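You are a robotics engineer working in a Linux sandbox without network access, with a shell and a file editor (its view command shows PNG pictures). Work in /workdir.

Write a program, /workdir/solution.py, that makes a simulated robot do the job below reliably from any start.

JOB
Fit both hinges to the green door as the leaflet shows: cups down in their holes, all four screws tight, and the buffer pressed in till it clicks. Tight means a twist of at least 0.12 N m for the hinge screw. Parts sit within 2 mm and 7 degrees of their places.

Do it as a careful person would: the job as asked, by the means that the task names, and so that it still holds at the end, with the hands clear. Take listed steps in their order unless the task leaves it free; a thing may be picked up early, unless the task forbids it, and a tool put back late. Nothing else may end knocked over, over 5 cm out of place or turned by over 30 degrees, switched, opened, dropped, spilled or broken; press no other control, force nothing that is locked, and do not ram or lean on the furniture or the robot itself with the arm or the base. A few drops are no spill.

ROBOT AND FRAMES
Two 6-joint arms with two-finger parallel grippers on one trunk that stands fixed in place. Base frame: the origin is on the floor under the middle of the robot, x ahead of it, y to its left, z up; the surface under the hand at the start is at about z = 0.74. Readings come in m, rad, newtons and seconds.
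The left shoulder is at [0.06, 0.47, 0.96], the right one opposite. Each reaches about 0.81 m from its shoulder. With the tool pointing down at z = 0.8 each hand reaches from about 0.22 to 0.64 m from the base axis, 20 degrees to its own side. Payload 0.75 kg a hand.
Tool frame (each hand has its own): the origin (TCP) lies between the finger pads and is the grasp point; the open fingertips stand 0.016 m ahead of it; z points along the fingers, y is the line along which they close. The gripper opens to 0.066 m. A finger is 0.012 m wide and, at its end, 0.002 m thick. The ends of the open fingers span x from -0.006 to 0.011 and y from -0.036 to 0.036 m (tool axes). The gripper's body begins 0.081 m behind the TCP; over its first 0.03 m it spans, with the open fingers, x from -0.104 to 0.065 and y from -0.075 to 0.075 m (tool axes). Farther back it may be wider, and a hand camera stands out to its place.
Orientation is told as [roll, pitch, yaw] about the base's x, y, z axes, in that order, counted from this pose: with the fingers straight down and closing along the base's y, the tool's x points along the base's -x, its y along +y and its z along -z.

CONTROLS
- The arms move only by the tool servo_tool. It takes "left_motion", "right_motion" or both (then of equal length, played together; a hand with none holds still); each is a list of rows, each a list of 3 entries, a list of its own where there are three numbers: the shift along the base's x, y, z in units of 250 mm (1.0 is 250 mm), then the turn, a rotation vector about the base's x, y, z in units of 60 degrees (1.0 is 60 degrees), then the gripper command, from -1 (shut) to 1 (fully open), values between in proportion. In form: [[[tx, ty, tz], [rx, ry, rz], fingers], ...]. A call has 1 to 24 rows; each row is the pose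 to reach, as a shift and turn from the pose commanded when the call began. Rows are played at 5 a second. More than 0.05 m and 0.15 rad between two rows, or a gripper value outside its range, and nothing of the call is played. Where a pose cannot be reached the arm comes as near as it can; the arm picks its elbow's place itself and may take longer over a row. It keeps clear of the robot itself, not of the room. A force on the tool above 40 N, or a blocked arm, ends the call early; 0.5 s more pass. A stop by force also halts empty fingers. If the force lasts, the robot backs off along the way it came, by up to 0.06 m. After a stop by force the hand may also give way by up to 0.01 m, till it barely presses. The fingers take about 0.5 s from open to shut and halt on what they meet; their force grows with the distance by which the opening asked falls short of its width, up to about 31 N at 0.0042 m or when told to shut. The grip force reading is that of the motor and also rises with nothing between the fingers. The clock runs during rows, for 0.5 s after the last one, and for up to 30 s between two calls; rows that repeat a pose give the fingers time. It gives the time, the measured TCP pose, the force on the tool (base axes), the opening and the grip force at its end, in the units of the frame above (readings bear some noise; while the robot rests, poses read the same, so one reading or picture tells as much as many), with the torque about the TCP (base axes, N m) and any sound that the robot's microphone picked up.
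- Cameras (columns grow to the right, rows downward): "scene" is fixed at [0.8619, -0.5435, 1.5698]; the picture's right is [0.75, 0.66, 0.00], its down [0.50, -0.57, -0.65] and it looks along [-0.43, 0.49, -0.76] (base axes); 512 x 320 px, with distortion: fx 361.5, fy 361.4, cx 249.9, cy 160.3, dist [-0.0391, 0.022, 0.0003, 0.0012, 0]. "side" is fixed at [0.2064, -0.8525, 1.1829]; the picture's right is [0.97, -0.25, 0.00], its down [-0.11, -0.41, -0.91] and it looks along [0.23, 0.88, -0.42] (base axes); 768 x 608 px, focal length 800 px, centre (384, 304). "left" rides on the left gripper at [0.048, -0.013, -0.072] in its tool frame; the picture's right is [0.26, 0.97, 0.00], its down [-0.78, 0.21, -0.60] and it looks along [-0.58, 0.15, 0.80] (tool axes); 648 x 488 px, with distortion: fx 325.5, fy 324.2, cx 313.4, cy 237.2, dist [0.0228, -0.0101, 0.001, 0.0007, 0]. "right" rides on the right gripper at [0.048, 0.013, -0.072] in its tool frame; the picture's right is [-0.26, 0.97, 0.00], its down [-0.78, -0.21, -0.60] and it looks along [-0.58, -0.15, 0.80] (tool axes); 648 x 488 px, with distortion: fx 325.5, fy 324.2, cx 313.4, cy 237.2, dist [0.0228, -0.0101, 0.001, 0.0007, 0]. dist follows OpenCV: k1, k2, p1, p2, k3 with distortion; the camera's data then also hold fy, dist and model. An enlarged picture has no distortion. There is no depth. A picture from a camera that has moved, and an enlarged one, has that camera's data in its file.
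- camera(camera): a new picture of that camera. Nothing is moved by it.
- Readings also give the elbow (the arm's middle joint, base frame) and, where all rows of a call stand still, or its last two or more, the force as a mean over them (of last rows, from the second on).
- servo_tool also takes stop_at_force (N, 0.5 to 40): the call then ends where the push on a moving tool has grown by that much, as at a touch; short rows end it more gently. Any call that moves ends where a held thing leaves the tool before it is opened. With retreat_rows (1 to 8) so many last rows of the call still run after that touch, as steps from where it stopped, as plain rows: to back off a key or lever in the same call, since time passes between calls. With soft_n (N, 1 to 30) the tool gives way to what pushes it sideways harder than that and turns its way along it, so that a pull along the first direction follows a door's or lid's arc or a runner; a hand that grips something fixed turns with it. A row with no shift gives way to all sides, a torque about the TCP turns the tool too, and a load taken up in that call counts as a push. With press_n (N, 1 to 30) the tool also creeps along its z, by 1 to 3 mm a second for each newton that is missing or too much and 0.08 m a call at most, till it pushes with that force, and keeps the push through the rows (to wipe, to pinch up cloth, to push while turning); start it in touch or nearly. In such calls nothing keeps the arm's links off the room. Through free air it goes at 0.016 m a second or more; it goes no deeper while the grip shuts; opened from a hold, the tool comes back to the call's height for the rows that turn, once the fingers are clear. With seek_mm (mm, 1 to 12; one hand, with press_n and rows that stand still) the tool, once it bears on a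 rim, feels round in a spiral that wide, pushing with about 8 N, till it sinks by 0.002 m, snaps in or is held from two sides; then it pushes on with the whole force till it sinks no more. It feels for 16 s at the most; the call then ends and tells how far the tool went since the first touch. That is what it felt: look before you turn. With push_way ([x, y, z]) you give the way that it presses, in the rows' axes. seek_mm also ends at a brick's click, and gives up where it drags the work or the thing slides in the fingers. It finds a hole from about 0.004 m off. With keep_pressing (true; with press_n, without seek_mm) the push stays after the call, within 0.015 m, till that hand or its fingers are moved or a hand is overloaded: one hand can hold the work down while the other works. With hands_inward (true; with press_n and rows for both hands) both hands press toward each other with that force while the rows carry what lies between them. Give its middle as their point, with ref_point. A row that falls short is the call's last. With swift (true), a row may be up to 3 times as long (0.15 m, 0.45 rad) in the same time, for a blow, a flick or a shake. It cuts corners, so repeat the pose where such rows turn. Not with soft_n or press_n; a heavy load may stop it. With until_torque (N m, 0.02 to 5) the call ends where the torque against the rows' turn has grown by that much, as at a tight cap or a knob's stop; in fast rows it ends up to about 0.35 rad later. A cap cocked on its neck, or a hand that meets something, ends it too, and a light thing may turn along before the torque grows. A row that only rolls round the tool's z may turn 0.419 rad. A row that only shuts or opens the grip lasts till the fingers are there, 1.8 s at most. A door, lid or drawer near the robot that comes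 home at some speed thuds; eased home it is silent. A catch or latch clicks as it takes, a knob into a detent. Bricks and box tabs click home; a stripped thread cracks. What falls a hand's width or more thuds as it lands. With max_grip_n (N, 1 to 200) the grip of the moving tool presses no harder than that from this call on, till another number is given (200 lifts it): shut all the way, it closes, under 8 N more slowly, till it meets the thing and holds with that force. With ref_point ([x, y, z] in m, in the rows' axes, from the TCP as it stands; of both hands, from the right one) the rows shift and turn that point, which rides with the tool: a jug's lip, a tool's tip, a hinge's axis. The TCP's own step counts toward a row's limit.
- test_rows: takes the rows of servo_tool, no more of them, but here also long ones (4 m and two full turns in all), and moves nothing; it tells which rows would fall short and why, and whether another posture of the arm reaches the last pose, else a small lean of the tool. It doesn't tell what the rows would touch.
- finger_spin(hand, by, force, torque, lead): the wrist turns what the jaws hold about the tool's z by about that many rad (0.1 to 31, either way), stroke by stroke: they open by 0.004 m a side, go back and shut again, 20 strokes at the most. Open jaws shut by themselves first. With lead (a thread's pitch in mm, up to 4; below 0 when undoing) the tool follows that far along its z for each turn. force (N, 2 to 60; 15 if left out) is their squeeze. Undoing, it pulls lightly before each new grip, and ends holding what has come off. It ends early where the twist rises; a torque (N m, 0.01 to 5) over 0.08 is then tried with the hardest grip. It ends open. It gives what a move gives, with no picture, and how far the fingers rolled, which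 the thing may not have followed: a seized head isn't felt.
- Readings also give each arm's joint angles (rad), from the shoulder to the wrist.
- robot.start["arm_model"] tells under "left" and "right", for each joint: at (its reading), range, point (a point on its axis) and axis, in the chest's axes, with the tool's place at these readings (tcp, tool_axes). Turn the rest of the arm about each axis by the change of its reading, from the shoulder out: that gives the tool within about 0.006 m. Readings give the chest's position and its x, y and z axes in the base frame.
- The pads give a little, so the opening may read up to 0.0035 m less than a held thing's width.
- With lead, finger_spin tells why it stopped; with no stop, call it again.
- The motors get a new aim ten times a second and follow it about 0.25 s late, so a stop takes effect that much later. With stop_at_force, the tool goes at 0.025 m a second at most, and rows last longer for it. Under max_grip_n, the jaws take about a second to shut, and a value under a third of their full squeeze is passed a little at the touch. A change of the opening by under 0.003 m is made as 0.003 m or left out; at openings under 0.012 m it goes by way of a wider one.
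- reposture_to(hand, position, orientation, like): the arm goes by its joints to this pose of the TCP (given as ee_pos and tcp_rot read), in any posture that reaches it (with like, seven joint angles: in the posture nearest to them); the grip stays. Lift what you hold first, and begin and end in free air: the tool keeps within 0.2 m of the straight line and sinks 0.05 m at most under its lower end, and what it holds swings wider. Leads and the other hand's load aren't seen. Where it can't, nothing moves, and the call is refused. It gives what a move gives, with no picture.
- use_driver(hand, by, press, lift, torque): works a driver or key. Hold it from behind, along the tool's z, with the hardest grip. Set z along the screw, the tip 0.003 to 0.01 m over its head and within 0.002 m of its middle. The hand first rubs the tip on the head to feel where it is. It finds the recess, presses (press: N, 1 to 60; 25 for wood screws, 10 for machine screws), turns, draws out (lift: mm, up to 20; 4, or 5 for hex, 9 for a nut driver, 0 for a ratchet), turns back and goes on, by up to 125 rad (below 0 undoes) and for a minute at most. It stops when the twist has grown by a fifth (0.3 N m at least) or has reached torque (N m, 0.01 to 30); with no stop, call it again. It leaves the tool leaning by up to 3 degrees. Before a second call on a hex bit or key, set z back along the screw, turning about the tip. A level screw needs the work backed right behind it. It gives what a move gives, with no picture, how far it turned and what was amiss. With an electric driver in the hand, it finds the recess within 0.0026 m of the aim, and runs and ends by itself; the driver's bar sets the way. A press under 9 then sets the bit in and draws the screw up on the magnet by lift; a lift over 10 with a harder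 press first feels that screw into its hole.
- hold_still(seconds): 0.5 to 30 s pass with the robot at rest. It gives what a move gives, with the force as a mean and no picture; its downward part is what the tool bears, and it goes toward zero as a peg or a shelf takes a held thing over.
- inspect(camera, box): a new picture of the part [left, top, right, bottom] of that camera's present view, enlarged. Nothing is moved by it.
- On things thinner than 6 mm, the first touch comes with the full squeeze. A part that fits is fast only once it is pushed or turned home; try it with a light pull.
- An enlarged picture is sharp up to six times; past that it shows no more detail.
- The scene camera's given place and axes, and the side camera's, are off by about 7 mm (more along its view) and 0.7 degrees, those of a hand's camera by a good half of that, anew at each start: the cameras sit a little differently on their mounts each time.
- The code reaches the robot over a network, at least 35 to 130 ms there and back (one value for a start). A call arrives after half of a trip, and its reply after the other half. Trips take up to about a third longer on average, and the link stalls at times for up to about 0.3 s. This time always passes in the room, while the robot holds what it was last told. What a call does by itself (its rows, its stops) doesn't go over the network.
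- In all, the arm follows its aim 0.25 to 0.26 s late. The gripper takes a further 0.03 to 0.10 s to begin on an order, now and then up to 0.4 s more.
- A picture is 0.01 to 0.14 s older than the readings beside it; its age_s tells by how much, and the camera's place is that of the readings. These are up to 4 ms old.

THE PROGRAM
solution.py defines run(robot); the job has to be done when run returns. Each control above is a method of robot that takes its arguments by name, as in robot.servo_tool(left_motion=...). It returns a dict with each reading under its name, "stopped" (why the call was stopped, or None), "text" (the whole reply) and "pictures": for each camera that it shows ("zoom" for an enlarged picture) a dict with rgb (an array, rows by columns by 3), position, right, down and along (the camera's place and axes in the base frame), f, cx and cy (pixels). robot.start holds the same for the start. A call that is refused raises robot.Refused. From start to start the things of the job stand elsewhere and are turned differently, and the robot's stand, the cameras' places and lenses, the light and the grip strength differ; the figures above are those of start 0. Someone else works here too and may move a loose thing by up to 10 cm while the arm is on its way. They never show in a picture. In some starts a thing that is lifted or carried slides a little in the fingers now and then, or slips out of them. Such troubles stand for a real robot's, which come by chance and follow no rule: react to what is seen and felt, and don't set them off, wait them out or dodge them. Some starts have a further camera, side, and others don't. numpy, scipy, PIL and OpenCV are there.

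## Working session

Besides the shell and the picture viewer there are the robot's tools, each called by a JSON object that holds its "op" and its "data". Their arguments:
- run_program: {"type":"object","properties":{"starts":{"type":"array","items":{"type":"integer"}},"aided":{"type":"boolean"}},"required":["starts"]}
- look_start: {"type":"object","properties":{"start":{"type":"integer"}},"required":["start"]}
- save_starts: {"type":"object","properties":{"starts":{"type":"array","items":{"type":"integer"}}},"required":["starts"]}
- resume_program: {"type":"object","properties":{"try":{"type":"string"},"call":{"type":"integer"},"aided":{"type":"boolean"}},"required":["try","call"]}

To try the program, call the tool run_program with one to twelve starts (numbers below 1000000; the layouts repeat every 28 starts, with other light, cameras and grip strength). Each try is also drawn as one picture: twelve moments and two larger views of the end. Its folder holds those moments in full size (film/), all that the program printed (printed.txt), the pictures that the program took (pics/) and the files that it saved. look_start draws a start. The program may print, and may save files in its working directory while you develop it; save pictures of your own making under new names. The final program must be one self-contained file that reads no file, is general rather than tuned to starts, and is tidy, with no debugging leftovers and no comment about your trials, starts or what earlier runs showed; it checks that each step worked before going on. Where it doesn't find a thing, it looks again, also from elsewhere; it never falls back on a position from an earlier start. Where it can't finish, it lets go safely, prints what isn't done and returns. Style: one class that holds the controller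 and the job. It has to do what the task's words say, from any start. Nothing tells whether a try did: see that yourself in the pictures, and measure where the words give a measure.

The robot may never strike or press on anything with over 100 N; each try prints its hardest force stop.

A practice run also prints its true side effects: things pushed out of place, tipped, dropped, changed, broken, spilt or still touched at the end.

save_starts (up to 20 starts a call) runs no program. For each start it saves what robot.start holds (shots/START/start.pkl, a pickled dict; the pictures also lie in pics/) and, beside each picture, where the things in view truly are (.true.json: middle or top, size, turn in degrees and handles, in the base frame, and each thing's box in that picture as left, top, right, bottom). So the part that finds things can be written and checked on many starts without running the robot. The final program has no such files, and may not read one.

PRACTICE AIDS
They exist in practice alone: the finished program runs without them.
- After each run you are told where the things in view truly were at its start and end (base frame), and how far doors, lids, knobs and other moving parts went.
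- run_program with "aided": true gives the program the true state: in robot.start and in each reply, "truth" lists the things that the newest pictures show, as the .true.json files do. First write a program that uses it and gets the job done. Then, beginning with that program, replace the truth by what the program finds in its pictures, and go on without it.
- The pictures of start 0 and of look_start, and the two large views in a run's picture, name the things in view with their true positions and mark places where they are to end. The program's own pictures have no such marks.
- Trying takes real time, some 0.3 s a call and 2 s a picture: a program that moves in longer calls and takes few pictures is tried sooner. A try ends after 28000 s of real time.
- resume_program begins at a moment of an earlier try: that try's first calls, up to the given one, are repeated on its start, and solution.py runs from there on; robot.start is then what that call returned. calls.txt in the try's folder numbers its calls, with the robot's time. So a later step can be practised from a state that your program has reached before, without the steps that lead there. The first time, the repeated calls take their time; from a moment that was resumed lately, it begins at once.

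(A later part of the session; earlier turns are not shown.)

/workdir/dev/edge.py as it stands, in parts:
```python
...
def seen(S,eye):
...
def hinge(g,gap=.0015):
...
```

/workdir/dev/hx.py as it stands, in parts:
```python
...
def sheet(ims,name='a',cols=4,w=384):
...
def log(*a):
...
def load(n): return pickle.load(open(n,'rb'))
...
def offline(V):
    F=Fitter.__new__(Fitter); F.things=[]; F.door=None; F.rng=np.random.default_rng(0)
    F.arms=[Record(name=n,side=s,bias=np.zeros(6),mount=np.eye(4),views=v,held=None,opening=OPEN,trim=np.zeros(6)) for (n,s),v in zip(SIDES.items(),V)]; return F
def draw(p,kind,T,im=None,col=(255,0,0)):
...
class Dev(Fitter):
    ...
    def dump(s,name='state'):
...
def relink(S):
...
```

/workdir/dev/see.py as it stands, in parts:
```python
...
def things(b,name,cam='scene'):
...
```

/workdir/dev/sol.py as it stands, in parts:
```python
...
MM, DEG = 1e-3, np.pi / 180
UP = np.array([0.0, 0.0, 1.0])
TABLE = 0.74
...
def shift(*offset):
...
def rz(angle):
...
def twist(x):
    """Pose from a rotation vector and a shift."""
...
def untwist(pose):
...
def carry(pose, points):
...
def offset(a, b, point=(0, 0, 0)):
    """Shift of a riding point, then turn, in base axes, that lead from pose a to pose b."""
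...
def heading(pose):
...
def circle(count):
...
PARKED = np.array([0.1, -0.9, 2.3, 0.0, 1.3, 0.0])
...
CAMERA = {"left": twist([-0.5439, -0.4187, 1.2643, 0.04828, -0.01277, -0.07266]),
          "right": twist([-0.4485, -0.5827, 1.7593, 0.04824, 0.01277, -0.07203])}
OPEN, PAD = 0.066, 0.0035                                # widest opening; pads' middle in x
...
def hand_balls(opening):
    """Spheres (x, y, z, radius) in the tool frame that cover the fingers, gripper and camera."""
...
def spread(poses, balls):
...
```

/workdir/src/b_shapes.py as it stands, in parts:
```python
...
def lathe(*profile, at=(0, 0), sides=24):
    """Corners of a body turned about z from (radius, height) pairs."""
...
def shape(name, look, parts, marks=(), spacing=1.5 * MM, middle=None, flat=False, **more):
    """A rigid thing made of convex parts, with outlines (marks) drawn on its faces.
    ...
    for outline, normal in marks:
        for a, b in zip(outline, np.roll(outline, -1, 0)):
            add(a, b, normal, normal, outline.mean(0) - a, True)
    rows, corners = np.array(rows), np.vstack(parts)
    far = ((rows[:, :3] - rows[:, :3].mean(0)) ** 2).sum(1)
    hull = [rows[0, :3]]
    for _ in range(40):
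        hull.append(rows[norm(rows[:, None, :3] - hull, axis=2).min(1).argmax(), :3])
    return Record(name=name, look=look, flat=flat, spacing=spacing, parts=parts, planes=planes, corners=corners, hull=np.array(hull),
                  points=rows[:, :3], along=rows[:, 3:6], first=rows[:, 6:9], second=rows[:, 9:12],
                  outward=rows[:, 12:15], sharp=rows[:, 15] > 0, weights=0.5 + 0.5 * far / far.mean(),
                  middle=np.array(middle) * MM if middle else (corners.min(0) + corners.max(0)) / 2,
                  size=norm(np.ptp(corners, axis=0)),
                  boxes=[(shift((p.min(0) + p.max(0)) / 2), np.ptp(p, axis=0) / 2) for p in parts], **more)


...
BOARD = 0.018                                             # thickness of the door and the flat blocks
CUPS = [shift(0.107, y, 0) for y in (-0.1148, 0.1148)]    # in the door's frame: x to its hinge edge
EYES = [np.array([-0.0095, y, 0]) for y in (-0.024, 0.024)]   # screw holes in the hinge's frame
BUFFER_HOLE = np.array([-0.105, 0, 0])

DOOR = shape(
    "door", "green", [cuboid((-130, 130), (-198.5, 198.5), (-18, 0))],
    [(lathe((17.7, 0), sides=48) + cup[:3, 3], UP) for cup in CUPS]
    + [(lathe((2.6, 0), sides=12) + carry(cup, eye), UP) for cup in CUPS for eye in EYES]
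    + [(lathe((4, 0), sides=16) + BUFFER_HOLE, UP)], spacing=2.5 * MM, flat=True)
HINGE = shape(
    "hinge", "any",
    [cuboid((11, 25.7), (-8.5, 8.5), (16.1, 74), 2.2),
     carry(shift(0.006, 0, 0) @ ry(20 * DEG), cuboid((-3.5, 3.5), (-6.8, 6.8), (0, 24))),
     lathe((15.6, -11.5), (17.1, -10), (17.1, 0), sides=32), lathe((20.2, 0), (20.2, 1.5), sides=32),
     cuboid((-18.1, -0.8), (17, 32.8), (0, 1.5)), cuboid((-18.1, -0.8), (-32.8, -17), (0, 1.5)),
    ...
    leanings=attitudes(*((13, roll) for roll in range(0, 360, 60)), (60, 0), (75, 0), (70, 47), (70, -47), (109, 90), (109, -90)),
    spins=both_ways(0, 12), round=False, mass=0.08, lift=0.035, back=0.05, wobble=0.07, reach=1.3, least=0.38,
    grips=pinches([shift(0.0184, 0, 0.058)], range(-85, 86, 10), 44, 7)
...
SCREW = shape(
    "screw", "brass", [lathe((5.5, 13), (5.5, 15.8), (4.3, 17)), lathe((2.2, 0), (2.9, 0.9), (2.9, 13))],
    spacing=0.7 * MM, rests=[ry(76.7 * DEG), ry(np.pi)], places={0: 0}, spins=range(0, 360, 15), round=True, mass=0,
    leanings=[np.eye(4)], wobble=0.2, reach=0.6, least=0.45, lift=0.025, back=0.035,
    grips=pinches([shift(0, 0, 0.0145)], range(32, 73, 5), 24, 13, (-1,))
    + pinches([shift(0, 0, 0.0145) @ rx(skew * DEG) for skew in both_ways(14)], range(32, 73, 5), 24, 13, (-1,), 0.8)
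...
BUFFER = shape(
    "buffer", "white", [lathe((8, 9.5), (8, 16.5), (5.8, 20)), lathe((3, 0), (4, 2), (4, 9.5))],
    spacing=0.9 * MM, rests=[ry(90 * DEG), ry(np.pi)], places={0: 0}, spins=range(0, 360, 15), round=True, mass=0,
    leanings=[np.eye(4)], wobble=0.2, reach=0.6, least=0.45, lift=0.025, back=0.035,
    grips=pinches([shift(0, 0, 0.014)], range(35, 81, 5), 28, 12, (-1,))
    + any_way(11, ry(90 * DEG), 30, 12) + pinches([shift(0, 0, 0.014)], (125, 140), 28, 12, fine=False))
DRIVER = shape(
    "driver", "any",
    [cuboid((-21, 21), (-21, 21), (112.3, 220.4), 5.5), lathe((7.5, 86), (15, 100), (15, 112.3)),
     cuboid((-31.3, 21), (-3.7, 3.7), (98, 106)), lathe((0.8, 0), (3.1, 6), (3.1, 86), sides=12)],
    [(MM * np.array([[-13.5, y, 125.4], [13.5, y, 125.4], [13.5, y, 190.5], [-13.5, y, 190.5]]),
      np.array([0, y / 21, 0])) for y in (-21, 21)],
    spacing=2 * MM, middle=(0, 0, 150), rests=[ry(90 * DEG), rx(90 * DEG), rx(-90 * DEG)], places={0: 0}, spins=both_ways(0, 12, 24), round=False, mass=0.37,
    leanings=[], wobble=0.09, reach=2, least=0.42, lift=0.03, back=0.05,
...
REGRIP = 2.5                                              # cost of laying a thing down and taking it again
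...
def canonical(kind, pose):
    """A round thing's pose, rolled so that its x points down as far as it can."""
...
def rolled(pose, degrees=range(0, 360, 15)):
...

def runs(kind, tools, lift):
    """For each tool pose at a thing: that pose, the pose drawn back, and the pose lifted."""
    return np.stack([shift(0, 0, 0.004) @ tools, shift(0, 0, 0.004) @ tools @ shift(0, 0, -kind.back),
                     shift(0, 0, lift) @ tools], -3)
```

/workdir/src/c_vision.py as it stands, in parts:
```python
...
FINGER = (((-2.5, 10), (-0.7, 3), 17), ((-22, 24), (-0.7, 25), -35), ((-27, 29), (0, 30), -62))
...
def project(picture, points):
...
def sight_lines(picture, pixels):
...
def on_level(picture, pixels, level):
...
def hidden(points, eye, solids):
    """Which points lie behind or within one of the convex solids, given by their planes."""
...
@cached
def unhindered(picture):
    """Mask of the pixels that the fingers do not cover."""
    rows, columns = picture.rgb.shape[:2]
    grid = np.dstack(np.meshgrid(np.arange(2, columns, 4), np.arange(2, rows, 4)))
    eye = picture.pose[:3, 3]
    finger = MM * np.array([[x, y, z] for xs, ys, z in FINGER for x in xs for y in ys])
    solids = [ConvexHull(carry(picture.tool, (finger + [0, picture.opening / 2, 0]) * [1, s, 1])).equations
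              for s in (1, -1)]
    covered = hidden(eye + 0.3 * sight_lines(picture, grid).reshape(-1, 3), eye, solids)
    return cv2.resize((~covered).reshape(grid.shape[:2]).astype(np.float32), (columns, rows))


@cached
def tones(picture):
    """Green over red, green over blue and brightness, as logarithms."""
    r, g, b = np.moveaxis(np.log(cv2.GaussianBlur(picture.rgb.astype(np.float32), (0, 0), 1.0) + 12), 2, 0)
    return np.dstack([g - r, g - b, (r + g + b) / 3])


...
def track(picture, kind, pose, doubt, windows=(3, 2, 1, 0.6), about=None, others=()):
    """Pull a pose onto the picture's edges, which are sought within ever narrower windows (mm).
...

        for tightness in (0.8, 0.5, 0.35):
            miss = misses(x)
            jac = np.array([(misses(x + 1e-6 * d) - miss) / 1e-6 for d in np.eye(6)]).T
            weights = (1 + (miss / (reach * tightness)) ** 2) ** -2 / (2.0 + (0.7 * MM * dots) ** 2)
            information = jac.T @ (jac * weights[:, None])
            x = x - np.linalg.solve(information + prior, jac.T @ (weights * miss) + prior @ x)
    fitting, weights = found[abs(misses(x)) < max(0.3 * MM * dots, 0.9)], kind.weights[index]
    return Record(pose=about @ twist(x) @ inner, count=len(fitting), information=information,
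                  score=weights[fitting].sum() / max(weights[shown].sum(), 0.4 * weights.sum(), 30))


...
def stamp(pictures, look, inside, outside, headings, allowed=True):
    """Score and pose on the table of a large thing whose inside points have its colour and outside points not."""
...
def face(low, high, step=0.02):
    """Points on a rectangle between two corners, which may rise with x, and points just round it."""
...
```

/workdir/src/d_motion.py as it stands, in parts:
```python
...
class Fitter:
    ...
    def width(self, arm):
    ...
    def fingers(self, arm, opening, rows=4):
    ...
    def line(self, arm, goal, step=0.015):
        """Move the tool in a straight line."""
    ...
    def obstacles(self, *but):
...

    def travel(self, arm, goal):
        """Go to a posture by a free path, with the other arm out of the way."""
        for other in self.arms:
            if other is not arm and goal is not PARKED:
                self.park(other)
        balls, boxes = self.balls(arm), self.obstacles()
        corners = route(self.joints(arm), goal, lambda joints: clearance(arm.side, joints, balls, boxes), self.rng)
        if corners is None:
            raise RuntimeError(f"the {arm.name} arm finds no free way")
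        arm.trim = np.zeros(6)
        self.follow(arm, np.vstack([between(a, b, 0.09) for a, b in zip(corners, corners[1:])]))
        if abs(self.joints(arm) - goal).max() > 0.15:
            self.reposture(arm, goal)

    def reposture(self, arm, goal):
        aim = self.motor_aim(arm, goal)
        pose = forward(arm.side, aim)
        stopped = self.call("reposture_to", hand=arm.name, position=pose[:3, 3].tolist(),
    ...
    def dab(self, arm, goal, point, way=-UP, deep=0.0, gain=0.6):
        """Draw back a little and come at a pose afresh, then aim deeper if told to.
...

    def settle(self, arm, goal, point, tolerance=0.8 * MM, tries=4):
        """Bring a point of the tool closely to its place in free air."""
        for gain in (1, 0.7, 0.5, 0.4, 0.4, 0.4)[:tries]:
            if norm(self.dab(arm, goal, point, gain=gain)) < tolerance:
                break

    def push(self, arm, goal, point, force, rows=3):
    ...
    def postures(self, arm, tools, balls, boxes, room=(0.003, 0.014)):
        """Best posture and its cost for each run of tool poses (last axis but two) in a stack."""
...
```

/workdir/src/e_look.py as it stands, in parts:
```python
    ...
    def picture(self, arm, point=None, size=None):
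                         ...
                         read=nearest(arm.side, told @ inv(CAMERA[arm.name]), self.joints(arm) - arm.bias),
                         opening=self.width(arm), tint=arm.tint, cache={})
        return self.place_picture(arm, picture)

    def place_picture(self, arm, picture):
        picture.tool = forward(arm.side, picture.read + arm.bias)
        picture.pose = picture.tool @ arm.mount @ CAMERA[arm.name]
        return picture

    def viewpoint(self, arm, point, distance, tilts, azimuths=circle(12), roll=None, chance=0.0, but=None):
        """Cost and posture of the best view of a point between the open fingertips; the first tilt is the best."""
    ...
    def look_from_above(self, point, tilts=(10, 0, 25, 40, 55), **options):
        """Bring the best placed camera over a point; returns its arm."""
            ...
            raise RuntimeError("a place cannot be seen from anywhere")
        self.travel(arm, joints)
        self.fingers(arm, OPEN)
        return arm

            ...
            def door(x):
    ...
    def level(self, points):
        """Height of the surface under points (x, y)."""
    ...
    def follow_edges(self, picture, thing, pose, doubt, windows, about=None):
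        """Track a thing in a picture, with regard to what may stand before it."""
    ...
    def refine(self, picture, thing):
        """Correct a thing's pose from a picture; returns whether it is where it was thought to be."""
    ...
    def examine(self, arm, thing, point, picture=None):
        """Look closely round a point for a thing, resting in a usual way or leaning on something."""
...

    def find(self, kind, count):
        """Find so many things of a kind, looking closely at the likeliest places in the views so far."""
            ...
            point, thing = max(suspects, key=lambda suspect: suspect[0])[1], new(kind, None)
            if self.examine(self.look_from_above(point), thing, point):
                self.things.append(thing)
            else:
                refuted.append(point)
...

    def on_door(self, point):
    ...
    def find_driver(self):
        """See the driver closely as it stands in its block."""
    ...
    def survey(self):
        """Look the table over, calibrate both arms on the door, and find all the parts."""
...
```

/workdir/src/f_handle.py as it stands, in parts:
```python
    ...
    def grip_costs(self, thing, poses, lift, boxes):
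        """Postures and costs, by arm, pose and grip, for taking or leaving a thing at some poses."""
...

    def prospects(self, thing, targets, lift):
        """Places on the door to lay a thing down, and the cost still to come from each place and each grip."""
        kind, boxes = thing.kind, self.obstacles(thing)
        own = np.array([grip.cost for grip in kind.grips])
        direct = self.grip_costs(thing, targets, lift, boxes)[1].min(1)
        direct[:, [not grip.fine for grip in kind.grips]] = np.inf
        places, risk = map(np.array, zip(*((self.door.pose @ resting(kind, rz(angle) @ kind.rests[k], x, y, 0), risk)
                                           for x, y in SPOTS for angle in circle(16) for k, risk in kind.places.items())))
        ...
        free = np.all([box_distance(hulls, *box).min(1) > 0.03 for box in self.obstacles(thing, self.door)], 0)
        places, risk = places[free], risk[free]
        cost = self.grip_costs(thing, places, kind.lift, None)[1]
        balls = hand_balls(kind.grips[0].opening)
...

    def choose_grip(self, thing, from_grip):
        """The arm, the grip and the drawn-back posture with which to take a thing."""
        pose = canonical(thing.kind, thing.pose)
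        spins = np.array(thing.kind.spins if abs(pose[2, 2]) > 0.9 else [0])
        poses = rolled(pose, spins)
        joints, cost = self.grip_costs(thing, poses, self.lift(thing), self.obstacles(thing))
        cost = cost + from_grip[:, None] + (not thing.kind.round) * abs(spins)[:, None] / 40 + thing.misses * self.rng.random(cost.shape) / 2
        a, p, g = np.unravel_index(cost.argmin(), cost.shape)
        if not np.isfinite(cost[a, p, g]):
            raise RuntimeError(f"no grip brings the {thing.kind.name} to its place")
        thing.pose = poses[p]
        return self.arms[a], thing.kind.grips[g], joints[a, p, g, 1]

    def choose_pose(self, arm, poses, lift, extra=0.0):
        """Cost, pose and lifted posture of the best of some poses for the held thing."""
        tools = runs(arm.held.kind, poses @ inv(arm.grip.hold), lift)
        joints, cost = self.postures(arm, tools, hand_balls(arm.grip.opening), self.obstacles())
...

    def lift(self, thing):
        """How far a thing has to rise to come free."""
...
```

```bash
cd /workdir; python3 - <<'E'
p='/workdir/src/c_vision.py'; s=open(p).read()
s=s.replace('''    return Record(pose=about @ twist(x) @ inner, count=len(fitting), information=information,
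                  score=weights[fitting].sum() / max(weights[shown].sum(), 0.4 * weights.sum(), 30))''','''    return Record(pose=about @ twist(x) @ inner, count=len(fitting), information=information,
                  score=weights[fitting].sum() / max(weights[shown].sum(), (not kind.flat) * 0.35 * weights.sum(), 20))''')
i=s.index("@cached\ndef unhindered"); j=s.index("@cached\ndef tones")
s=s[:i]+'''def finger_solids(tool, opening):
    finger = MM * np.array([[x, y, z] for xs, ys, z in FINGER for x in xs for y in ys]) + [0, opening / 2, 0]
    return [ConvexHull(carry(tool, finger * [1, side, 1])).equations for side in (1, -1)]


@cached
def unhindered(picture):
    """Mask of the pixels that the fingers do not cover."""
    rows, columns = picture.rgb.shape[:2]
    grid = np.dstack(np.meshgrid(np.arange(2, columns, 4), np.arange(2, rows, 4)))
    eye = picture.pose[:3, 3]
    covered = hidden(eye + 0.3 * sight_lines(picture, grid).reshape(-1, 3), eye, picture.blinds)
    return cv2.resize((~covered).reshape(grid.shape[:2]).astype(np.float32), (columns, rows))


'''+s[j:]
open(p,'w').write(s)
p='/workdir/src/e_look.py'; s=open(p).read()
s=s.replace("opening=self.width(arm), tint","opening=self.width(arm) + (0.002 if arm.held else 0), tint")
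s=s.replace("        picture.pose = picture.tool @ arm.mount @ CAMERA[arm.name]\n","        picture.pose = picture.tool @ arm.mount @ CAMERA[arm.name]\n        picture.blinds = finger_solids(picture.tool, picture.opening)\n")
s=s.replace('''            if self.examine(self.look_from_above(point), thing, point):
                self.things.append(thing)
''','''            if self.examine(self.look_from_above(point), thing, point) and self.confirm(thing):
                self.things.append(thing)
''')
s=s.replace('''    def find(self''','''    def confirm(self, thing):
        """Take a second look, from another side, at a thing that fitted only fairly."""
        if thing.score > 0.55:
            return True
        middle = carry(thing.pose, thing.kind.middle)
        return self.examine(self.look_from_above(middle, (25, 10, 40), chance=1.0, but=thing), thing, middle)

    def find(self''')
s+='''    def find_again(self, thing):
        """Search ever wider round the place where a thing was last known to be."""
        if thing is self.driver and thing.pose[2, 2] > 0.9 and thing.pose[2, 3] < TABLE + 0.012:
            return self.find_driver()
        last, refuted = carry(thing.pose, thing.kind.middle), []
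        last[2] = self.level(last[:2]) + thing.kind.size / 7
        for attempt in range(8):
            place = last + np.r_[self.rng.normal(0, 0.03 * attempt, 2), 0]
            arm = self.look_from_above(place, chance=attempt / 2, but=thing)
            if attempt == 0 and self.examine(arm, thing, place) and self.confirm(thing):
                return
            suspects = [(merit - norm(point - last), point) for merit, point in self.suspects(thing.kind, [self.picture(arm)], thing)
                        if sum(norm(point - other) < 0.02 for other in refuted) < 2]
            for _, point in sorted(suspects, key=lambda suspect: -suspect[0])[:3]:
                if self.examine(arm, thing, point) and self.confirm(thing):
                    return
                refuted.append(point)
        raise RuntimeError(f"a {thing.kind.name} is not found again")

    def move_door(self, pose):
        """Take note of the door's pose, and carry along what is on it."""
        riding = [thing for thing in self.things if not thing.kind.flat and self.on_door(carry(thing.pose, thing.kind.middle))]
        for thing in riding:
            thing.pose = pose @ inv(self.door.pose) @ thing.pose
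        self.door.pose = pose

    def fit_door(self, picture, point, loose=1.0):
        """Correct the door's pose near a point, by its own edges and those of the hinges in it."""
        hinges = [thing.seat for thing in self.things if thing.kind is HINGE and thing.seat is not None]
        whole = shape("door", "any", DOOR.parts + [carry(seat, part) for seat in hinges for part in HINGE.parts],
                      DOOR.marks + [(carry(seat, line), up) for seat in hinges for line, up in HINGE.marks], flat=True)
        held = [(arm.held.kind, self.tool(arm) @ arm.grip.hold) for arm in self.arms if arm.held]
        fit = track(picture, whole, self.door.pose, np.r_[1e-4, 1e-4, 0.012 * loose, 0.004 * loose, 0.004 * loose, 0.0006],
                    np.array([5, 3.5, 2, 1.2, 0.7]) * [loose, loose, loose ** 0.5, 1, 1], shift(point), held)
        self.door.score = fit.score if fit.count > 30 else 0
        if self.door.score > 0.4:
            moved = carry(fit.pose @ inv(self.door.pose), point)
            moved = on_level(picture, project(picture, moved), point[2])
            self.move_door(shift(moved) @ rz(heading(fit.pose) - heading(self.door.pose)) @ shift(-point) @ self.door.pose)
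        return self.door.score > 0.4

    def find_door(self):
        """Find the door afresh from above."""
        for attempt in range(3):
            pictures = []
            for arm in self.arms:
                cost, joints = self.viewpoint(arm, self.door.pose[:3, 3], 0.42, (15, 30), chance=attempt)
                if np.isfinite(cost):
                    self.travel(arm, joints)
                    pictures.append(self.picture(arm))
            score, pose = stamp(pictures, "green", *face((-0.13, -0.1985, BOARD), (0.13, 0.1985, BOARD)),
                                heading(self.door.pose) + np.arange(-45, 46, 3) * DEG)
            if score > 0.25:
                self.move_door(pose @ shift(0, 0, BOARD))
                if all([self.fit_door(picture, self.door.pose[:3, 3], 3.0) for picture in pictures]):
                    return
        raise RuntimeError("the door is not found again")

'''
open(p,'w').write(s)
p='/workdir/src/b_shapes.py'; s=open(p).read()
s=s.replace("parts=parts, planes","parts=parts, marks=list(marks), planes")
s=s.replace('''def runs(''','''def stances(thing):
    """Poses in which a thing may be gripped: one that stands turns into the closing fingers."""
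    pose = canonical(thing.kind, thing.pose)
    spins = np.array(thing.kind.spins if abs(pose[2, 2]) > 0.95 else [0])
    return rolled(pose, spins), (not thing.kind.round) * abs(spins) / 30


def runs(''')
open(p,'w').write(s)
p='/workdir/src/f_handle.py'; s=open(p).read()
i=s.index("    def choose_grip("); j=s.index("    def choose_pose(")
s=s[:i]+'''    def choose_grip(self, thing, from_grip):
        """The arm, the grip, the tool's pose and the drawn-back posture with which to take a thing."""
        poses, extra = stances(thing)
        joints, cost = self.grip_costs(thing, poses, self.lift(thing), self.obstacles(thing))
        cost = cost + from_grip[:, None] + extra[:, None] + thing.misses * self.rng.random(cost.shape) / 2
        a, p, g = np.unravel_index(cost.argmin(), cost.shape)
        if not np.isfinite(cost[a, p, g]):
            raise RuntimeError(f"no grip brings the {thing.kind.name} to its place")
        return self.arms[a], thing.kind.grips[g], poses[p] @ thing.kind.grips[g].tool, joints[a, p, g, 1]

'''+s[j:]
s+='''    # ---- taking and leaving things

    def holder(self, thing):
        return next((arm for arm in self.arms if arm.held is thing), None)

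    def take(self, thing, from_grip):
        """Grip a thing and lift it; nothing is taken if the last look shows it elsewhere."""
        kind = thing.kind
        arm, grip, planned, joints = self.choose_grip(thing, from_grip)
        self.travel(arm, joints, grip.opening)
        middle = carry(thing.pose, kind.middle)
        if not self.refine(self.picture(arm, middle, 1.3 * kind.size + 0.015), thing):
            thing.misses += 1
            self.line(arm, shift(0, 0, 0.03) @ self.tool(arm))
            return self.find_again(thing)
        goal = min(stances(thing)[0] @ grip.tool, key=lambda tool: norm(offset(tool, planned)[3:]))
        if norm(offset(goal, planned, grip.point) * np.repeat([1, 0.05], 3)) > 0.012:
            return
        way = goal[:3, 2] if kind.size > 0.05 else -UP
        short = shift(-way * (0.012 if kind.size < 0.05 else 0.02)) @ goal
        self.line(arm, short)
        self.settle(arm, short, grip.point, way, tries=2)
        self.arrive(arm, goal, grip.point, way, 0.002 * (kind.size < 0.05))
        self.fingers(arm, 0)
        if not kind.widths[0] < self.width(arm) < kind.widths[1]:
            thing.misses += 1
            self.fingers(arm, grip.opening)
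            self.line(arm, shift(0, 0, 0.01) @ goal @ shift(0, 0, -kind.back))
            return
        slip = untwist(shift(-grip.point) @ inv(self.tool(arm)) @ goal @ shift(grip.point)) * [0, 1, 0, 1, 0, 1]
        arm.grip = Record(**vars(grip), width=self.width(arm),
                          hold=shift(grip.point) @ twist(slip) @ shift(-grip.point) @ inv(grip.tool))
        arm.held, thing.seat = thing, None
        self.line(arm, shift(0, 0, self.lift(thing)) @ self.tool(arm))
        self.check_hold(arm)

    def check_hold(self, arm):
        """See how the held thing sits in the fingers; returns whether that could be seen."""
        kind, tool = arm.held.kind, self.tool(arm)
        pose = tool @ arm.grip.hold
        picture = self.picture(arm, carry(pose, kind.middle), 1.3 * kind.size + 0.015)
        if kind.round:
            picture.blinds = []
        about = picture.tool @ shift(arm.grip.point)
        doubt = [0.15, 0.25, 0.15, 0.002, 0.0007, 0.002] if kind.round else [0.02, 0.05, 0.02, 0.003, 0.0005, 0.003]
        fit = track(picture, kind, pose, doubt, np.array([4, 3, 2, 1.3, 0.8, 0.6]) * kind.reach, about)
        arm.held.score = fit.score
        if fit.score > kind.least:
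            arm.grip.hold = inv(picture.tool) @ fit.pose
        return fit.score > kind.least

    def let_go(self, arm):
        """Open the fingers and draw the hand back."""
        thing, tool = arm.held, self.tool(arm)
        thing.pose, arm.held = tool @ arm.grip.hold, None
        self.fingers(arm, arm.grip.opening)
        self.line(arm, shift(0, 0, 0.004) @ tool @ shift(0, 0, -thing.kind.back))

    def set_down(self, arm, pose, joints):
        """Lay the held thing down, let it go and see how it has come to rest."""
        thing = arm.held
        self.travel(arm, joints)
        goal, point = pose @ inv(arm.grip.hold), carry(arm.grip.hold, thing.kind.middle)
        self.line(arm, shift(0, 0, 0.008) @ goal)
        self.settle(arm, shift(0, 0, 0.008) @ goal, point, tries=1)
        self.dab(arm, goal, point, deep=0.003)
        self.let_go(arm)
        if not self.refine(self.picture(arm, carry(pose, thing.kind.middle), 1.3 * thing.kind.size + 0.015), thing):
            self.line(arm, shift(0, 0, 0.03) @ self.tool(arm))
            self.find_again(thing)

    def bring(self, thing, targets, lift):
        """Get a thing into a hand that can put it at one of some poses, laying it down between as needed."""
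        for _ in range(10):
            arm = self.holder(thing)
            if arm and arm.grip.fine:
                cost, pose, joints = self.choose_pose(arm, targets(), lift)
                if cost < REGRIP:
                    return arm, pose
            places, from_place, from_grip = self.prospects(thing, targets(), lift)
            if not arm:
                self.take(thing, from_grip)
                continue
            detour, place, over = self.choose_pose(arm, places, thing.kind.lift, from_place)
            if arm.grip.fine and np.isfinite(cost) and cost < detour:
                return arm, pose
            if not np.isfinite(detour):
                _, place, over = self.choose_pose(arm, places, thing.kind.lift)
            self.set_down(arm, place, over)
        raise RuntimeError(f"the {thing.kind.name} does not come into a grip that serves")

    def approach(self, arm, pose, lift, place, radius):
        """Carry the held thing to just over a pose on the door, looking at a place there on the way.

        Returns the pose as it is after that look.
        """
        over, hold = shift(0, 0, lift) @ pose @ inv(arm.grip.hold), arm.grip.hold
        steps = np.array([[0, 0, 0]] + [carry(rz(angle), [far, 0, up]) for far in (0.03, 0.06, 0.09, 0.12)
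                                        for up in (0, 0.02) for angle in circle(12)])
        tools = np.array([[shift(step) @ over, over] for step in steps])
        joints, cost = self.postures(arm, tools, self.balls(arm), self.obstacles())
        solids = finger_solids(np.eye(4), arm.grip.width) + [planes @ inv(hold) for planes in arm.held.kind.planes]
        camera, ring = arm.mount @ CAMERA[arm.name], place + lathe((radius / MM, 0), sides=8)
        for i, tool in enumerate(tools[:, 0]):
            points = carry(inv(tool), ring)
            x, y, z = carry(inv(camera), points).T
            cost[i] += 10 * norm(steps[i]) + 4 * np.mean(hidden(points, camera[:3, 3], solids) | (abs(x) > 0.85 * z) | (abs(y) > 0.65 * z))
        self.travel(arm, joints[cost.argmin(), 0])
        local = inv(self.door.pose) @ pose
        if not self.fit_door(self.picture(arm, place, 0.05 + 3 * radius), place):
            self.find_door()
            raise RuntimeError("the door was not where it had been")
        return self.door.pose @ local

'''
open(p,'w').write(s)
p='/workdir/src/b_shapes.py'; s=open(p).read()
s=s.replace("mass=0.08,","mass=0.08, widths=(0.011, 0.022),").replace("round=True, mass=0,","round=True, mass=0, widths=(0.004, 0.022),").replace("mass=0.37,","mass=0.37, widths=(0.037, 0.047),")
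open(p,'w').write(s)
p='/workdir/src/d_motion.py'; s=open(p).read()
s=s.replace('''    def travel(self, arm, goal):
        """Go to a posture by a free path, with the other arm out of the way."""
''','''    def travel(self, arm, goal, opening=OPEN):
        """Go to a posture by a free path, with the other arm out of the way; empty fingers end so far open."""
''').replace('''        balls, boxes = self.balls(arm), self.obstacles()
        corners''','''        if not arm.held and opening < arm.opening:
            self.fingers(arm, opening)
        balls, boxes = self.balls(arm), self.obstacles()
        corners''').replace('''            self.reposture(arm, goal)

''','''            self.reposture(arm, goal)
        if not arm.held:
            self.fingers(arm, opening)

''')
s=s.replace('''    def settle(self, arm, goal, point, tolerance=0.8 * MM, tries=4):
        """Bring a point of the tool closely to its place in free air."""
        for gain in (1, 0.7, 0.5, 0.4, 0.4, 0.4)[:tries]:
            if norm(self.dab(arm, goal, point, gain=gain)) < tolerance:
                break
''','''    def settle(self, arm, goal, point, way=-UP, tries=3):
        """Learn the arm's trim for a pose in free air."""
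        for gain in (1, 0.7, 0.5, 0.4)[:tries]:
            if norm(self.dab(arm, goal, point, way, gain=gain)) < 0.8 * MM:
                break

    def arrive(self, arm, goal, point, way, deep, tolerance=1.2 * MM):
        """Dab at a pose until the point lands close to it."""
        for tried in range(6):
            miss = self.dab(arm, goal, point, way, deep)
            if norm(miss - (deep > 0) * way * (miss @ way)) < tolerance * (1 + tried / 5):
                break
        return miss
''')
open(p,'w').write(s)
p='/workdir/src/e_look.py'; s=open(p).read()
s=s.replace("        self.travel(arm, joints)\n        self.fingers(arm, OPEN)\n","        self.travel(arm, joints)\n")
open(p,'w').write(s)
E
cat > src/g_job.py <<'E'
    # ---- the steps

    def seated(self, hinge, cup):
        """Look at a hinge from above; returns whether its cup is down in the hole, and how far it is turned."""
        place = carry(self.door.pose, cup[:3, 3])
        arm = self.look_from_above(place + 0.01 * UP, (20, 10, 30, 40, 50), but=hinge)
        picture = self.picture(arm, place + 0.015 * UP, 0.13)
        if not self.fit_door(picture, place):
            self.find_door()
            return False, 0
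        fit = self.follow_edges(picture, hinge, self.door.pose @ cup, [0.03, 0.03, 0.06, 0.002, 0.002, 0.003], (4, 3, 2, 1, 0.6))
        error = untwist(inv(self.door.pose @ cup) @ fit.pose)
        hinge.score, hinge.error = fit.score, error
        if fit.score < HINGE.least or norm(error[:2]) > 0.04 or norm(error[3:]) > 0.003:
            self.find_again(hinge)
            return False, 0
        hinge.pose = self.door.pose @ cup @ rz(error[2])
        return True, error[2]

    def fit_hinge(self, hinge, cup):
        """Put a hinge's cup down into its hole, the arm toward the door's edge."""
        arm, pose = self.bring(hinge, lambda: [self.door.pose @ cup], HINGE.lift)
        pose = self.approach(arm, pose, HINGE.lift, pose[:3, 3], 0.018)
        goal, point = pose @ inv(arm.grip.hold), carry(arm.grip.hold, [0, 0, -CUP_DEPTH])
        self.line(arm, shift(0, 0, HINGE.lift) @ goal)
        self.settle(arm, shift(0, 0, CUP_DEPTH + 0.005) @ goal, point)
        for aside in [0 * UP] * 2 + [carry(rz(angle), [far, 0, 0]) for far, count in ((0.0025, 6), (0.005, 10)) for angle in circle(count)]:
            if self.dab(arm, shift(aside + CUP_DEPTH * UP) @ goal, point, deep=0.007)[2] < -0.004:
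                self.dab(arm, shift(aside) @ goal, point, deep=0.004)
                break
        else:
            self.line(arm, shift(0, 0, HINGE.lift) @ goal)
            self.set_aside(arm)
            raise RuntimeError("the cup does not find its hole")
        self.let_go(arm)
        down, turned = self.seated(hinge, cup)
        if not down or abs(turned) > 1.6 * DEG:
            raise RuntimeError("the hinge does not sit right")
        hinge.seat = inv(self.door.pose) @ hinge.pose

    def set_aside(self, arm):
        """Lay the held thing down on the door wherever that is easy."""
        places, risk = self.free_places(arm.held)
        self.set_down(arm, *self.choose_pose(arm, places, arm.held.kind.lift, risk)[1:])

E
python3 - <<'E'
p='/workdir/src/f_handle.py'; s=open(p).read()
i=s.index("        places, risk = map("); j=s.index("        cost = self.grip_costs(thing, places")
body=s[i:j]
s=s[:i]+"        places, risk = self.free_places(thing)\n"+s[j:]
s=s.replace("    def prospects(",'''    def free_places(self, thing):
        """Poses in which a thing can be laid on the door, and the risk of each."""
        kind = thing.kind
'''+body.replace("        places, risk = places[free], risk[free]\n","        return places[free], risk[free]\n")+"\n    def prospects(")
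s=s.replace("self.grip_costs(thing, targets, lift, boxes)","self.grip_costs(thing, np.array(targets), lift, boxes)").replace("tools = runs(arm.held.kind, poses @ inv","tools = runs(arm.held.kind, np.array(poses) @ inv")
open(p,'w').write(s)
p='/workdir/src/b_shapes.py'; s=open(p).read()
s=s.replace("BUFFER_HOLE = ","CUP_DEPTH = 0.0115\nBUFFER_HOLE = ")
open(p,'w').write(s)
E
./build.sh; cd dev; cat >> hx.py <<'E'
import functools
def traced(cls,*names):
    for n in names:
        def mk(f,n):
            def g(s,*a,**k):
                r=f(s,*a,**k); getattr(s,'on_'+n)(r,*a,**k); return r
            return g
        setattr(cls,n,mk(getattr(cls,n),n))
def mm(v): return (np.asarray(v)*1e3).round(1)
class Trace(Dev):
    verbose=True
    def lg(s,*a): log('%3d'%s.n,*a)
    def tag(s,*items):
        s.pics[-1].over=getattr(s.pics[-1],'over',[])+[(k.name,T) for k,T in items if T is not None]
    def on_examine(s,r,arm,thing,point,*a):
        s.tag((thing.kind,thing.pose))
        if not r or s.unseen is None and len(s.things)>11: s.lg('examine',thing.kind.name,mm(point).round(),r,'%.2f'%thing.score)
    def on_refine(s,r,p,thing): s.tag((thing.kind,thing.pose)); s.lg('refine',thing.kind.name,r,'%.2f'%thing.score,'pic',len(s.pics)-1)
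    def on_check_hold(s,r,arm):
        s.tag((arm.held.kind,s.pics[-1].tool@arm.grip.hold)); x=untwist(shift(-arm.grip.point)@arm.grip.hold@arm.grip.tool@shift(arm.grip.point))
        s.lg('hold',r,'%.2f'%arm.held.score,'w %.1f'%(s.width(arm)*1e3),(x[:3]/DEG).round(1),mm(x[3:]),'pic',len(s.pics)-1)
    def on_fit_door(s,r,*a): s.tag((DOOR,s.door.pose)); s.lg('door',r,'%.2f'%s.door.score,mm(s.door.pose[:2,3]),'%.2f'%(heading(s.door.pose)/DEG),'pic',len(s.pics)-1)
    def on_choose_grip(s,r,thing,fg): arm,g,T,q=r; s.lg('grip',thing.kind.name,arm.name,'fine' if g.fine else 'rough','z',g.tool[:3,2].round(2),'x',g.tool[:3,0].round(1),'q',q.round(1))
    def on_dab(s,r,arm,goal,point,way=None,deep=0,**k):
        if s.verbose: s.lg('   dab',mm(r),'deep',deep,s.readings.get('sounds') or '')
    def on_set_down(s,r,arm,pose,q): s.lg('set down',mm(pose[:3,3]).round())
    def on_seated(s,r,h,cup): s.tag((HINGE,h.pose)); e=getattr(h,'error',np.zeros(6)); s.lg('seated',r[0],'%.2f'%h.score,(e[:3]/DEG).round(1),mm(e[3:]),[ (t['centre'],t['yaw'],t['tilt']) for t in s.pics[-1].truth if t['name'] in ('concealed hinge','wall unit door')])
    def restore(s,path):
        S=relink(load(path)); lens=[a.lens for a in s.arms]
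        s.arms,s.things,s.door,s.driver,s.block,s.n=S.arms,S.things,S.door,S.driver,S.block,S.n
    def __init__(s,robot):
        if 'left' not in robot.start.get('pictures',{}): robot.start.setdefault('pictures',{}).update(left=None,right=None)
        super().__init__(robot)
    def check(s,name):
        pics,s.pics=s.pics,[]; s.dump(name); s.pics=pics; s.lg('CHECKPOINT',name)
traced(Trace,'examine','refine','check_hold','fit_door','choose_grip','dab','set_down','seated')
def show(run,idx,cols=4,w=480,name='state'):
    S=load(glob.glob(f'/workdir/runs/{run}')[0]+f'/{name}.pkl'); K={k.name:k for k in (DOOR,HINGE,SCREW,BUFFER,DRIVER)}; ims=[]
    for i in idx:
        p=S.pics[i]; im=p.rgb.copy()
        for (n,T),c in zip(getattr(p,'over',[])[::-1],((255,0,0),(0,0,255),(0,255,255))): draw(p,K[n],T,im,c)
        cv2.putText(im,str(i),(5,30),0,1,(255,255,0),2); ims.append(im)
    sheet(ims,cols=cols,w=w)
E
cat > exp.py <<'E'
from hx import *
def run(robot):
    F=Trace(robot)
    try:
        F.survey(); F.check('c0')
        H=sorted([t for t in F.things if t.kind is HINGE],key=lambda t:t.pose[1,3])
        for h,c in zip(H,CUPS):
            for k in range(3):
                try: F.fit_hinge(h,c); break
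                except RuntimeError as e: F.lg('FAIL',e)
        F.check('c1')
    except Exception: log(traceback.format_exc()[-900:])
    log(F.n,'calls',time.time()-F.t0,F.readings['t']); F.dump()
E
python3 -c "import exp"
```

```text
(no output)
```

{"op": "run_program", "data": {"starts": [9], "aided": true}}

```text
start 9: the program ran to its end; ended at 286 s after 122 calls; force stops 0; side effects: none; picture: runs/035_start9/film.png
truly, at the start (base frame, m): concealed hinge middle [0.367, 0.286, 0.783], turned 100.0 degrees; concealed hinge middle [0.511, 0.436, 0.783], turned 157.0 degrees; hinge screw middle [0.469, -0.432, 0.744], turned 95.0 degrees; hinge screw middle [0.402, -0.437, 0.744], turned -177.0 degrees; hinge screw middle [0.335, -0.115, 0.744], turned 168.0 degrees; hinge screw middle [0.513, -0.386, 0.744], turned -54.0 degrees; door buffer middle [0.421, -0.222, 0.748], turned 171.0 degrees; screw block middle [0.445, -0.3, 0.749], turned -90.0 degrees; electric cross screwdriver middle [0.675, -0.316, 0.899], turned -84.0 degrees; way bar (green end pushed in: it drives in; red: o middle [0.67, -0.316, 0.848], slid to 0.005 (shut -0.005, open 0.005); wall unit door middle [0.505, 0.0, 0.749], turned -90.0 degrees; cross screwdriver middle [0.684, -0.399, 0.841], turned -84.0 degrees; electric cross screwdriver shaft middle [0.676, -0.316, 0.795], turned to -0.0 degrees (shut 0.0, open 360.0); tool block middle [0.68, -0.358, 0.775], turned -84.0 degrees
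truly, at the end (base frame, m): concealed hinge middle [0.412, 0.117, 0.781], turned 11.0 degrees; concealed hinge middle [0.614, 0.115, 0.789], turned -90.0 degrees; hinge screw middle [0.469, -0.432, 0.744], turned 95.0 degrees; hinge screw middle [0.402, -0.437, 0.744], turned -177.0 degrees; hinge screw middle [0.335, -0.115, 0.744], turned 168.0 degrees; hinge screw middle [0.513, -0.386, 0.744], turned -54.0 degrees; door buffer middle [0.421, -0.222, 0.748], turned 171.0 degrees; wall unit door middle [0.504, 0.0, 0.749], turned -90.0 degrees; hinge block middle [0.515, 0.31, 0.749], turned -90.0 degrees; leaflet middle [0.845, 0.07, 0.873], turned -88.0 degrees; screw block middle [0.445, -0.3, 0.749], turned -90.0 degrees
truly, parts that move: way bar (green end pushed in: it drives in; red: o slides from -5 (shut) to 5 (open) mm: 5 at the start, 5 to 5 on the way, 5 at the end; electric cross screwdriver shaft turns from 0 (shut) to 360 (open) degrees: -0 at the start, -0 to -0 on the way, -0 at the end
```

```bash
cd /workdir; for d in runs/035*; do echo $d; cat $d/log.txt; done
```

```text
runs/035_start9
 71 CHECKPOINT c0
 71 grip hinge left fine z [-0.09  0.   -1.  ] x [ 1.   0.  -0.1] q [ 0.6  0.1  2.1 -0.1  0.9  0.8]
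 75 refine hinge True 0.56 pic 24
 77    dab [0.3 1.8 0.5] deep 0 
 78    dab [ 1.4 -1.6  0.5] deep 0 
 79    dab [-0.5 -1.   0.6] deep 0.0 
 80    dab [-1.3  0.7 -0.6] deep 0.0 
 81    dab [ 0.4 -0.7  0.6] deep 0.0 
 84 hold True 0.71 w 17.2 [-0.7 -1.1 -0.1] [ 0.2 -0.   0.3] pic 25
 87    dab [1.1 0.5 0.3] deep 0 
 88    dab [-0.2  0.1  2.5] deep 0.003 
 91 refine hinge False 0.05 pic 26
 95 examine hinge [414.  51. 775.] True 0.68
 95 set down [414.  48. 770.]
 95 FAIL no grip brings the hinge to its place
 95 FAIL no grip brings the hinge to its place
 95 FAIL no grip brings the hinge to its place
 95 grip hinge left fine z [ 0.71  0.   -0.71] x [0.7 0.  0.7] q [-0.2  0.8  1.2  0.6  1.6  0.8]
100 refine hinge True 0.65 pic 28
102    dab [-0.   0.6  0.7] deep 0 
103    dab [ 1.1  0.6 -1.3] deep 0 
104    dab [-0.2 -0.8 -0.8] deep 0.0 
107 hold True 0.52 w 17.2 [-0.   0.3 -0.1] [-0.3 -0.1 -2.2] pic 29
111 door True 0.82 [503.1   1.2] 0.22 pic 30
113    dab [ 1.7 -0.6  0.2] deep 0 
114    dab [0.1 2.6 0.9] deep 0 
115    dab [-2.  -3.   1.8] deep 0 
116    dab [ 1.1  0.3 -6.4] deep 0.007 
117    dab [-0.   0.7 -0. ] deep 0.004 
122 door True 0.60 [502.7   1.4] 0.49 pic 31
122 seated True 0.67 [-0.8 -0.8 -0. ] [ 0.5 -0.3 -0.6] [([0.412, 0.117, 0.781], 11.0, 90), ([0.614, 0.115, 0.789], -90.0, 0), ([0.504, 0.0, 0.749], -90.0, 0)]
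122 CHECKPOINT c1
122 calls 207.52685737609863 285.4
```

```bash
cd /workdir/dev; python3 -c "
from hx import *
show('035*',range(24,32))"; sed -n 84,92p ../runs/035_start9/calls.txt | cut -c1-250
```

```text
84 207.1 s inspect
85 212.1 s servo_tool
86 213.5 s servo_tool
87 215.0 s servo_tool
88 216.8 s servo_tool
89 218.4 s servo_tool
90 220.2 s servo_tool
91 220.2 s inspect
92 221.7 s servo_tool
```

View /workdir/tmp/a.png

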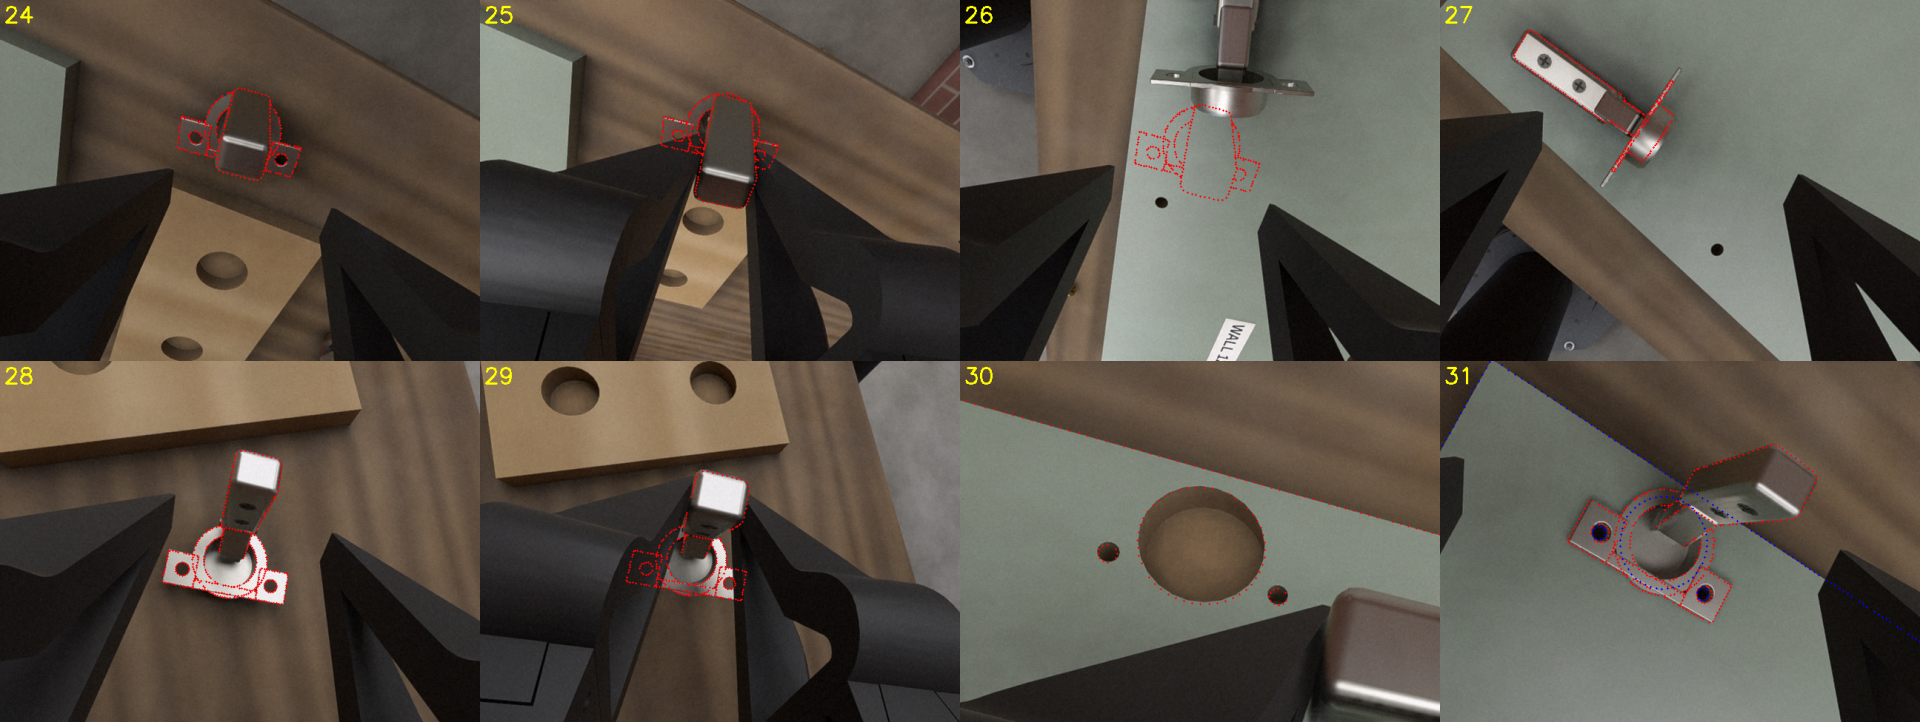

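```bash
cd /workdir/dev; cat >> hx.py <<'E'
def revive(run,name='state'):
    S=relink(load(glob.glob(f'/workdir/runs/{run}')[0]+f'/{name}.pkl'))
    F=offline([[],[]]); F.arms,F.things,F.door,F.driver,F.block,F.unseen=S.arms,S.things,S.door,S.driver,S.block,None
    F.joints=lambda arm:PARKED; F.pics=S.pics; return F
E
sed -i 's/F.things=\[\]; F.door=None;/F.things=[]; F.door=F.unseen=None;/' hx.py
python3 - <<'E'
from hx import *
F=revive('035*'); h=[t for t in F.things if t.kind is HINGE and t.seat is None][0]
print(h.pose)
pl,fp,fg=F.prospects(h,[F.door.pose@CUPS[0]],.035); print(len(pl),np.isfinite(fp).sum(),np.isfinite(fg).sum(1))
P=stances(h)[0]
for boxes in (None,[(shift(9,9,9),np.ones(3))],F.obstacles(h)):
    c=F.grip_costs(h,P,.035,boxes)[1]; print(np.isfinite(c).sum(2).ravel(),(c+fg[:,None]).min())
T=P[0]@np.array([g.tool for g in HINGE.grips]); b=hand_balls(.044)
z=(spread(T,b)[...,2]-b[:,3]).min(1)-.758; print(mm(z[z>-.01]))
E
```

```text
[[-0.04  0.98 -0.19  0.42]
 [ 0.02  0.19  0.98  0.09]
 [ 1.    0.04 -0.03  0.74]
 [ 0.    0.    0.    1.  ]]
484 477 [117 117]
[47  0] 4.321946466565329
[28  0] 4.324005069144579
[0 0] inf
[-8.  -8.  -8.5 -8.5 -8.7 -8.7 -8.7 -8.7 -8.3 -9.2 -6.4 -4.9 -7.8 -4.6 -4.6 -4.2 -4.2 -3.7 -3.7 -3.  -3.  -2.8 -2.8 -3.5 -3.5 -4.1 -4.1 -4.5 -4.5 -4.8 -4.8 -5. ]
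```

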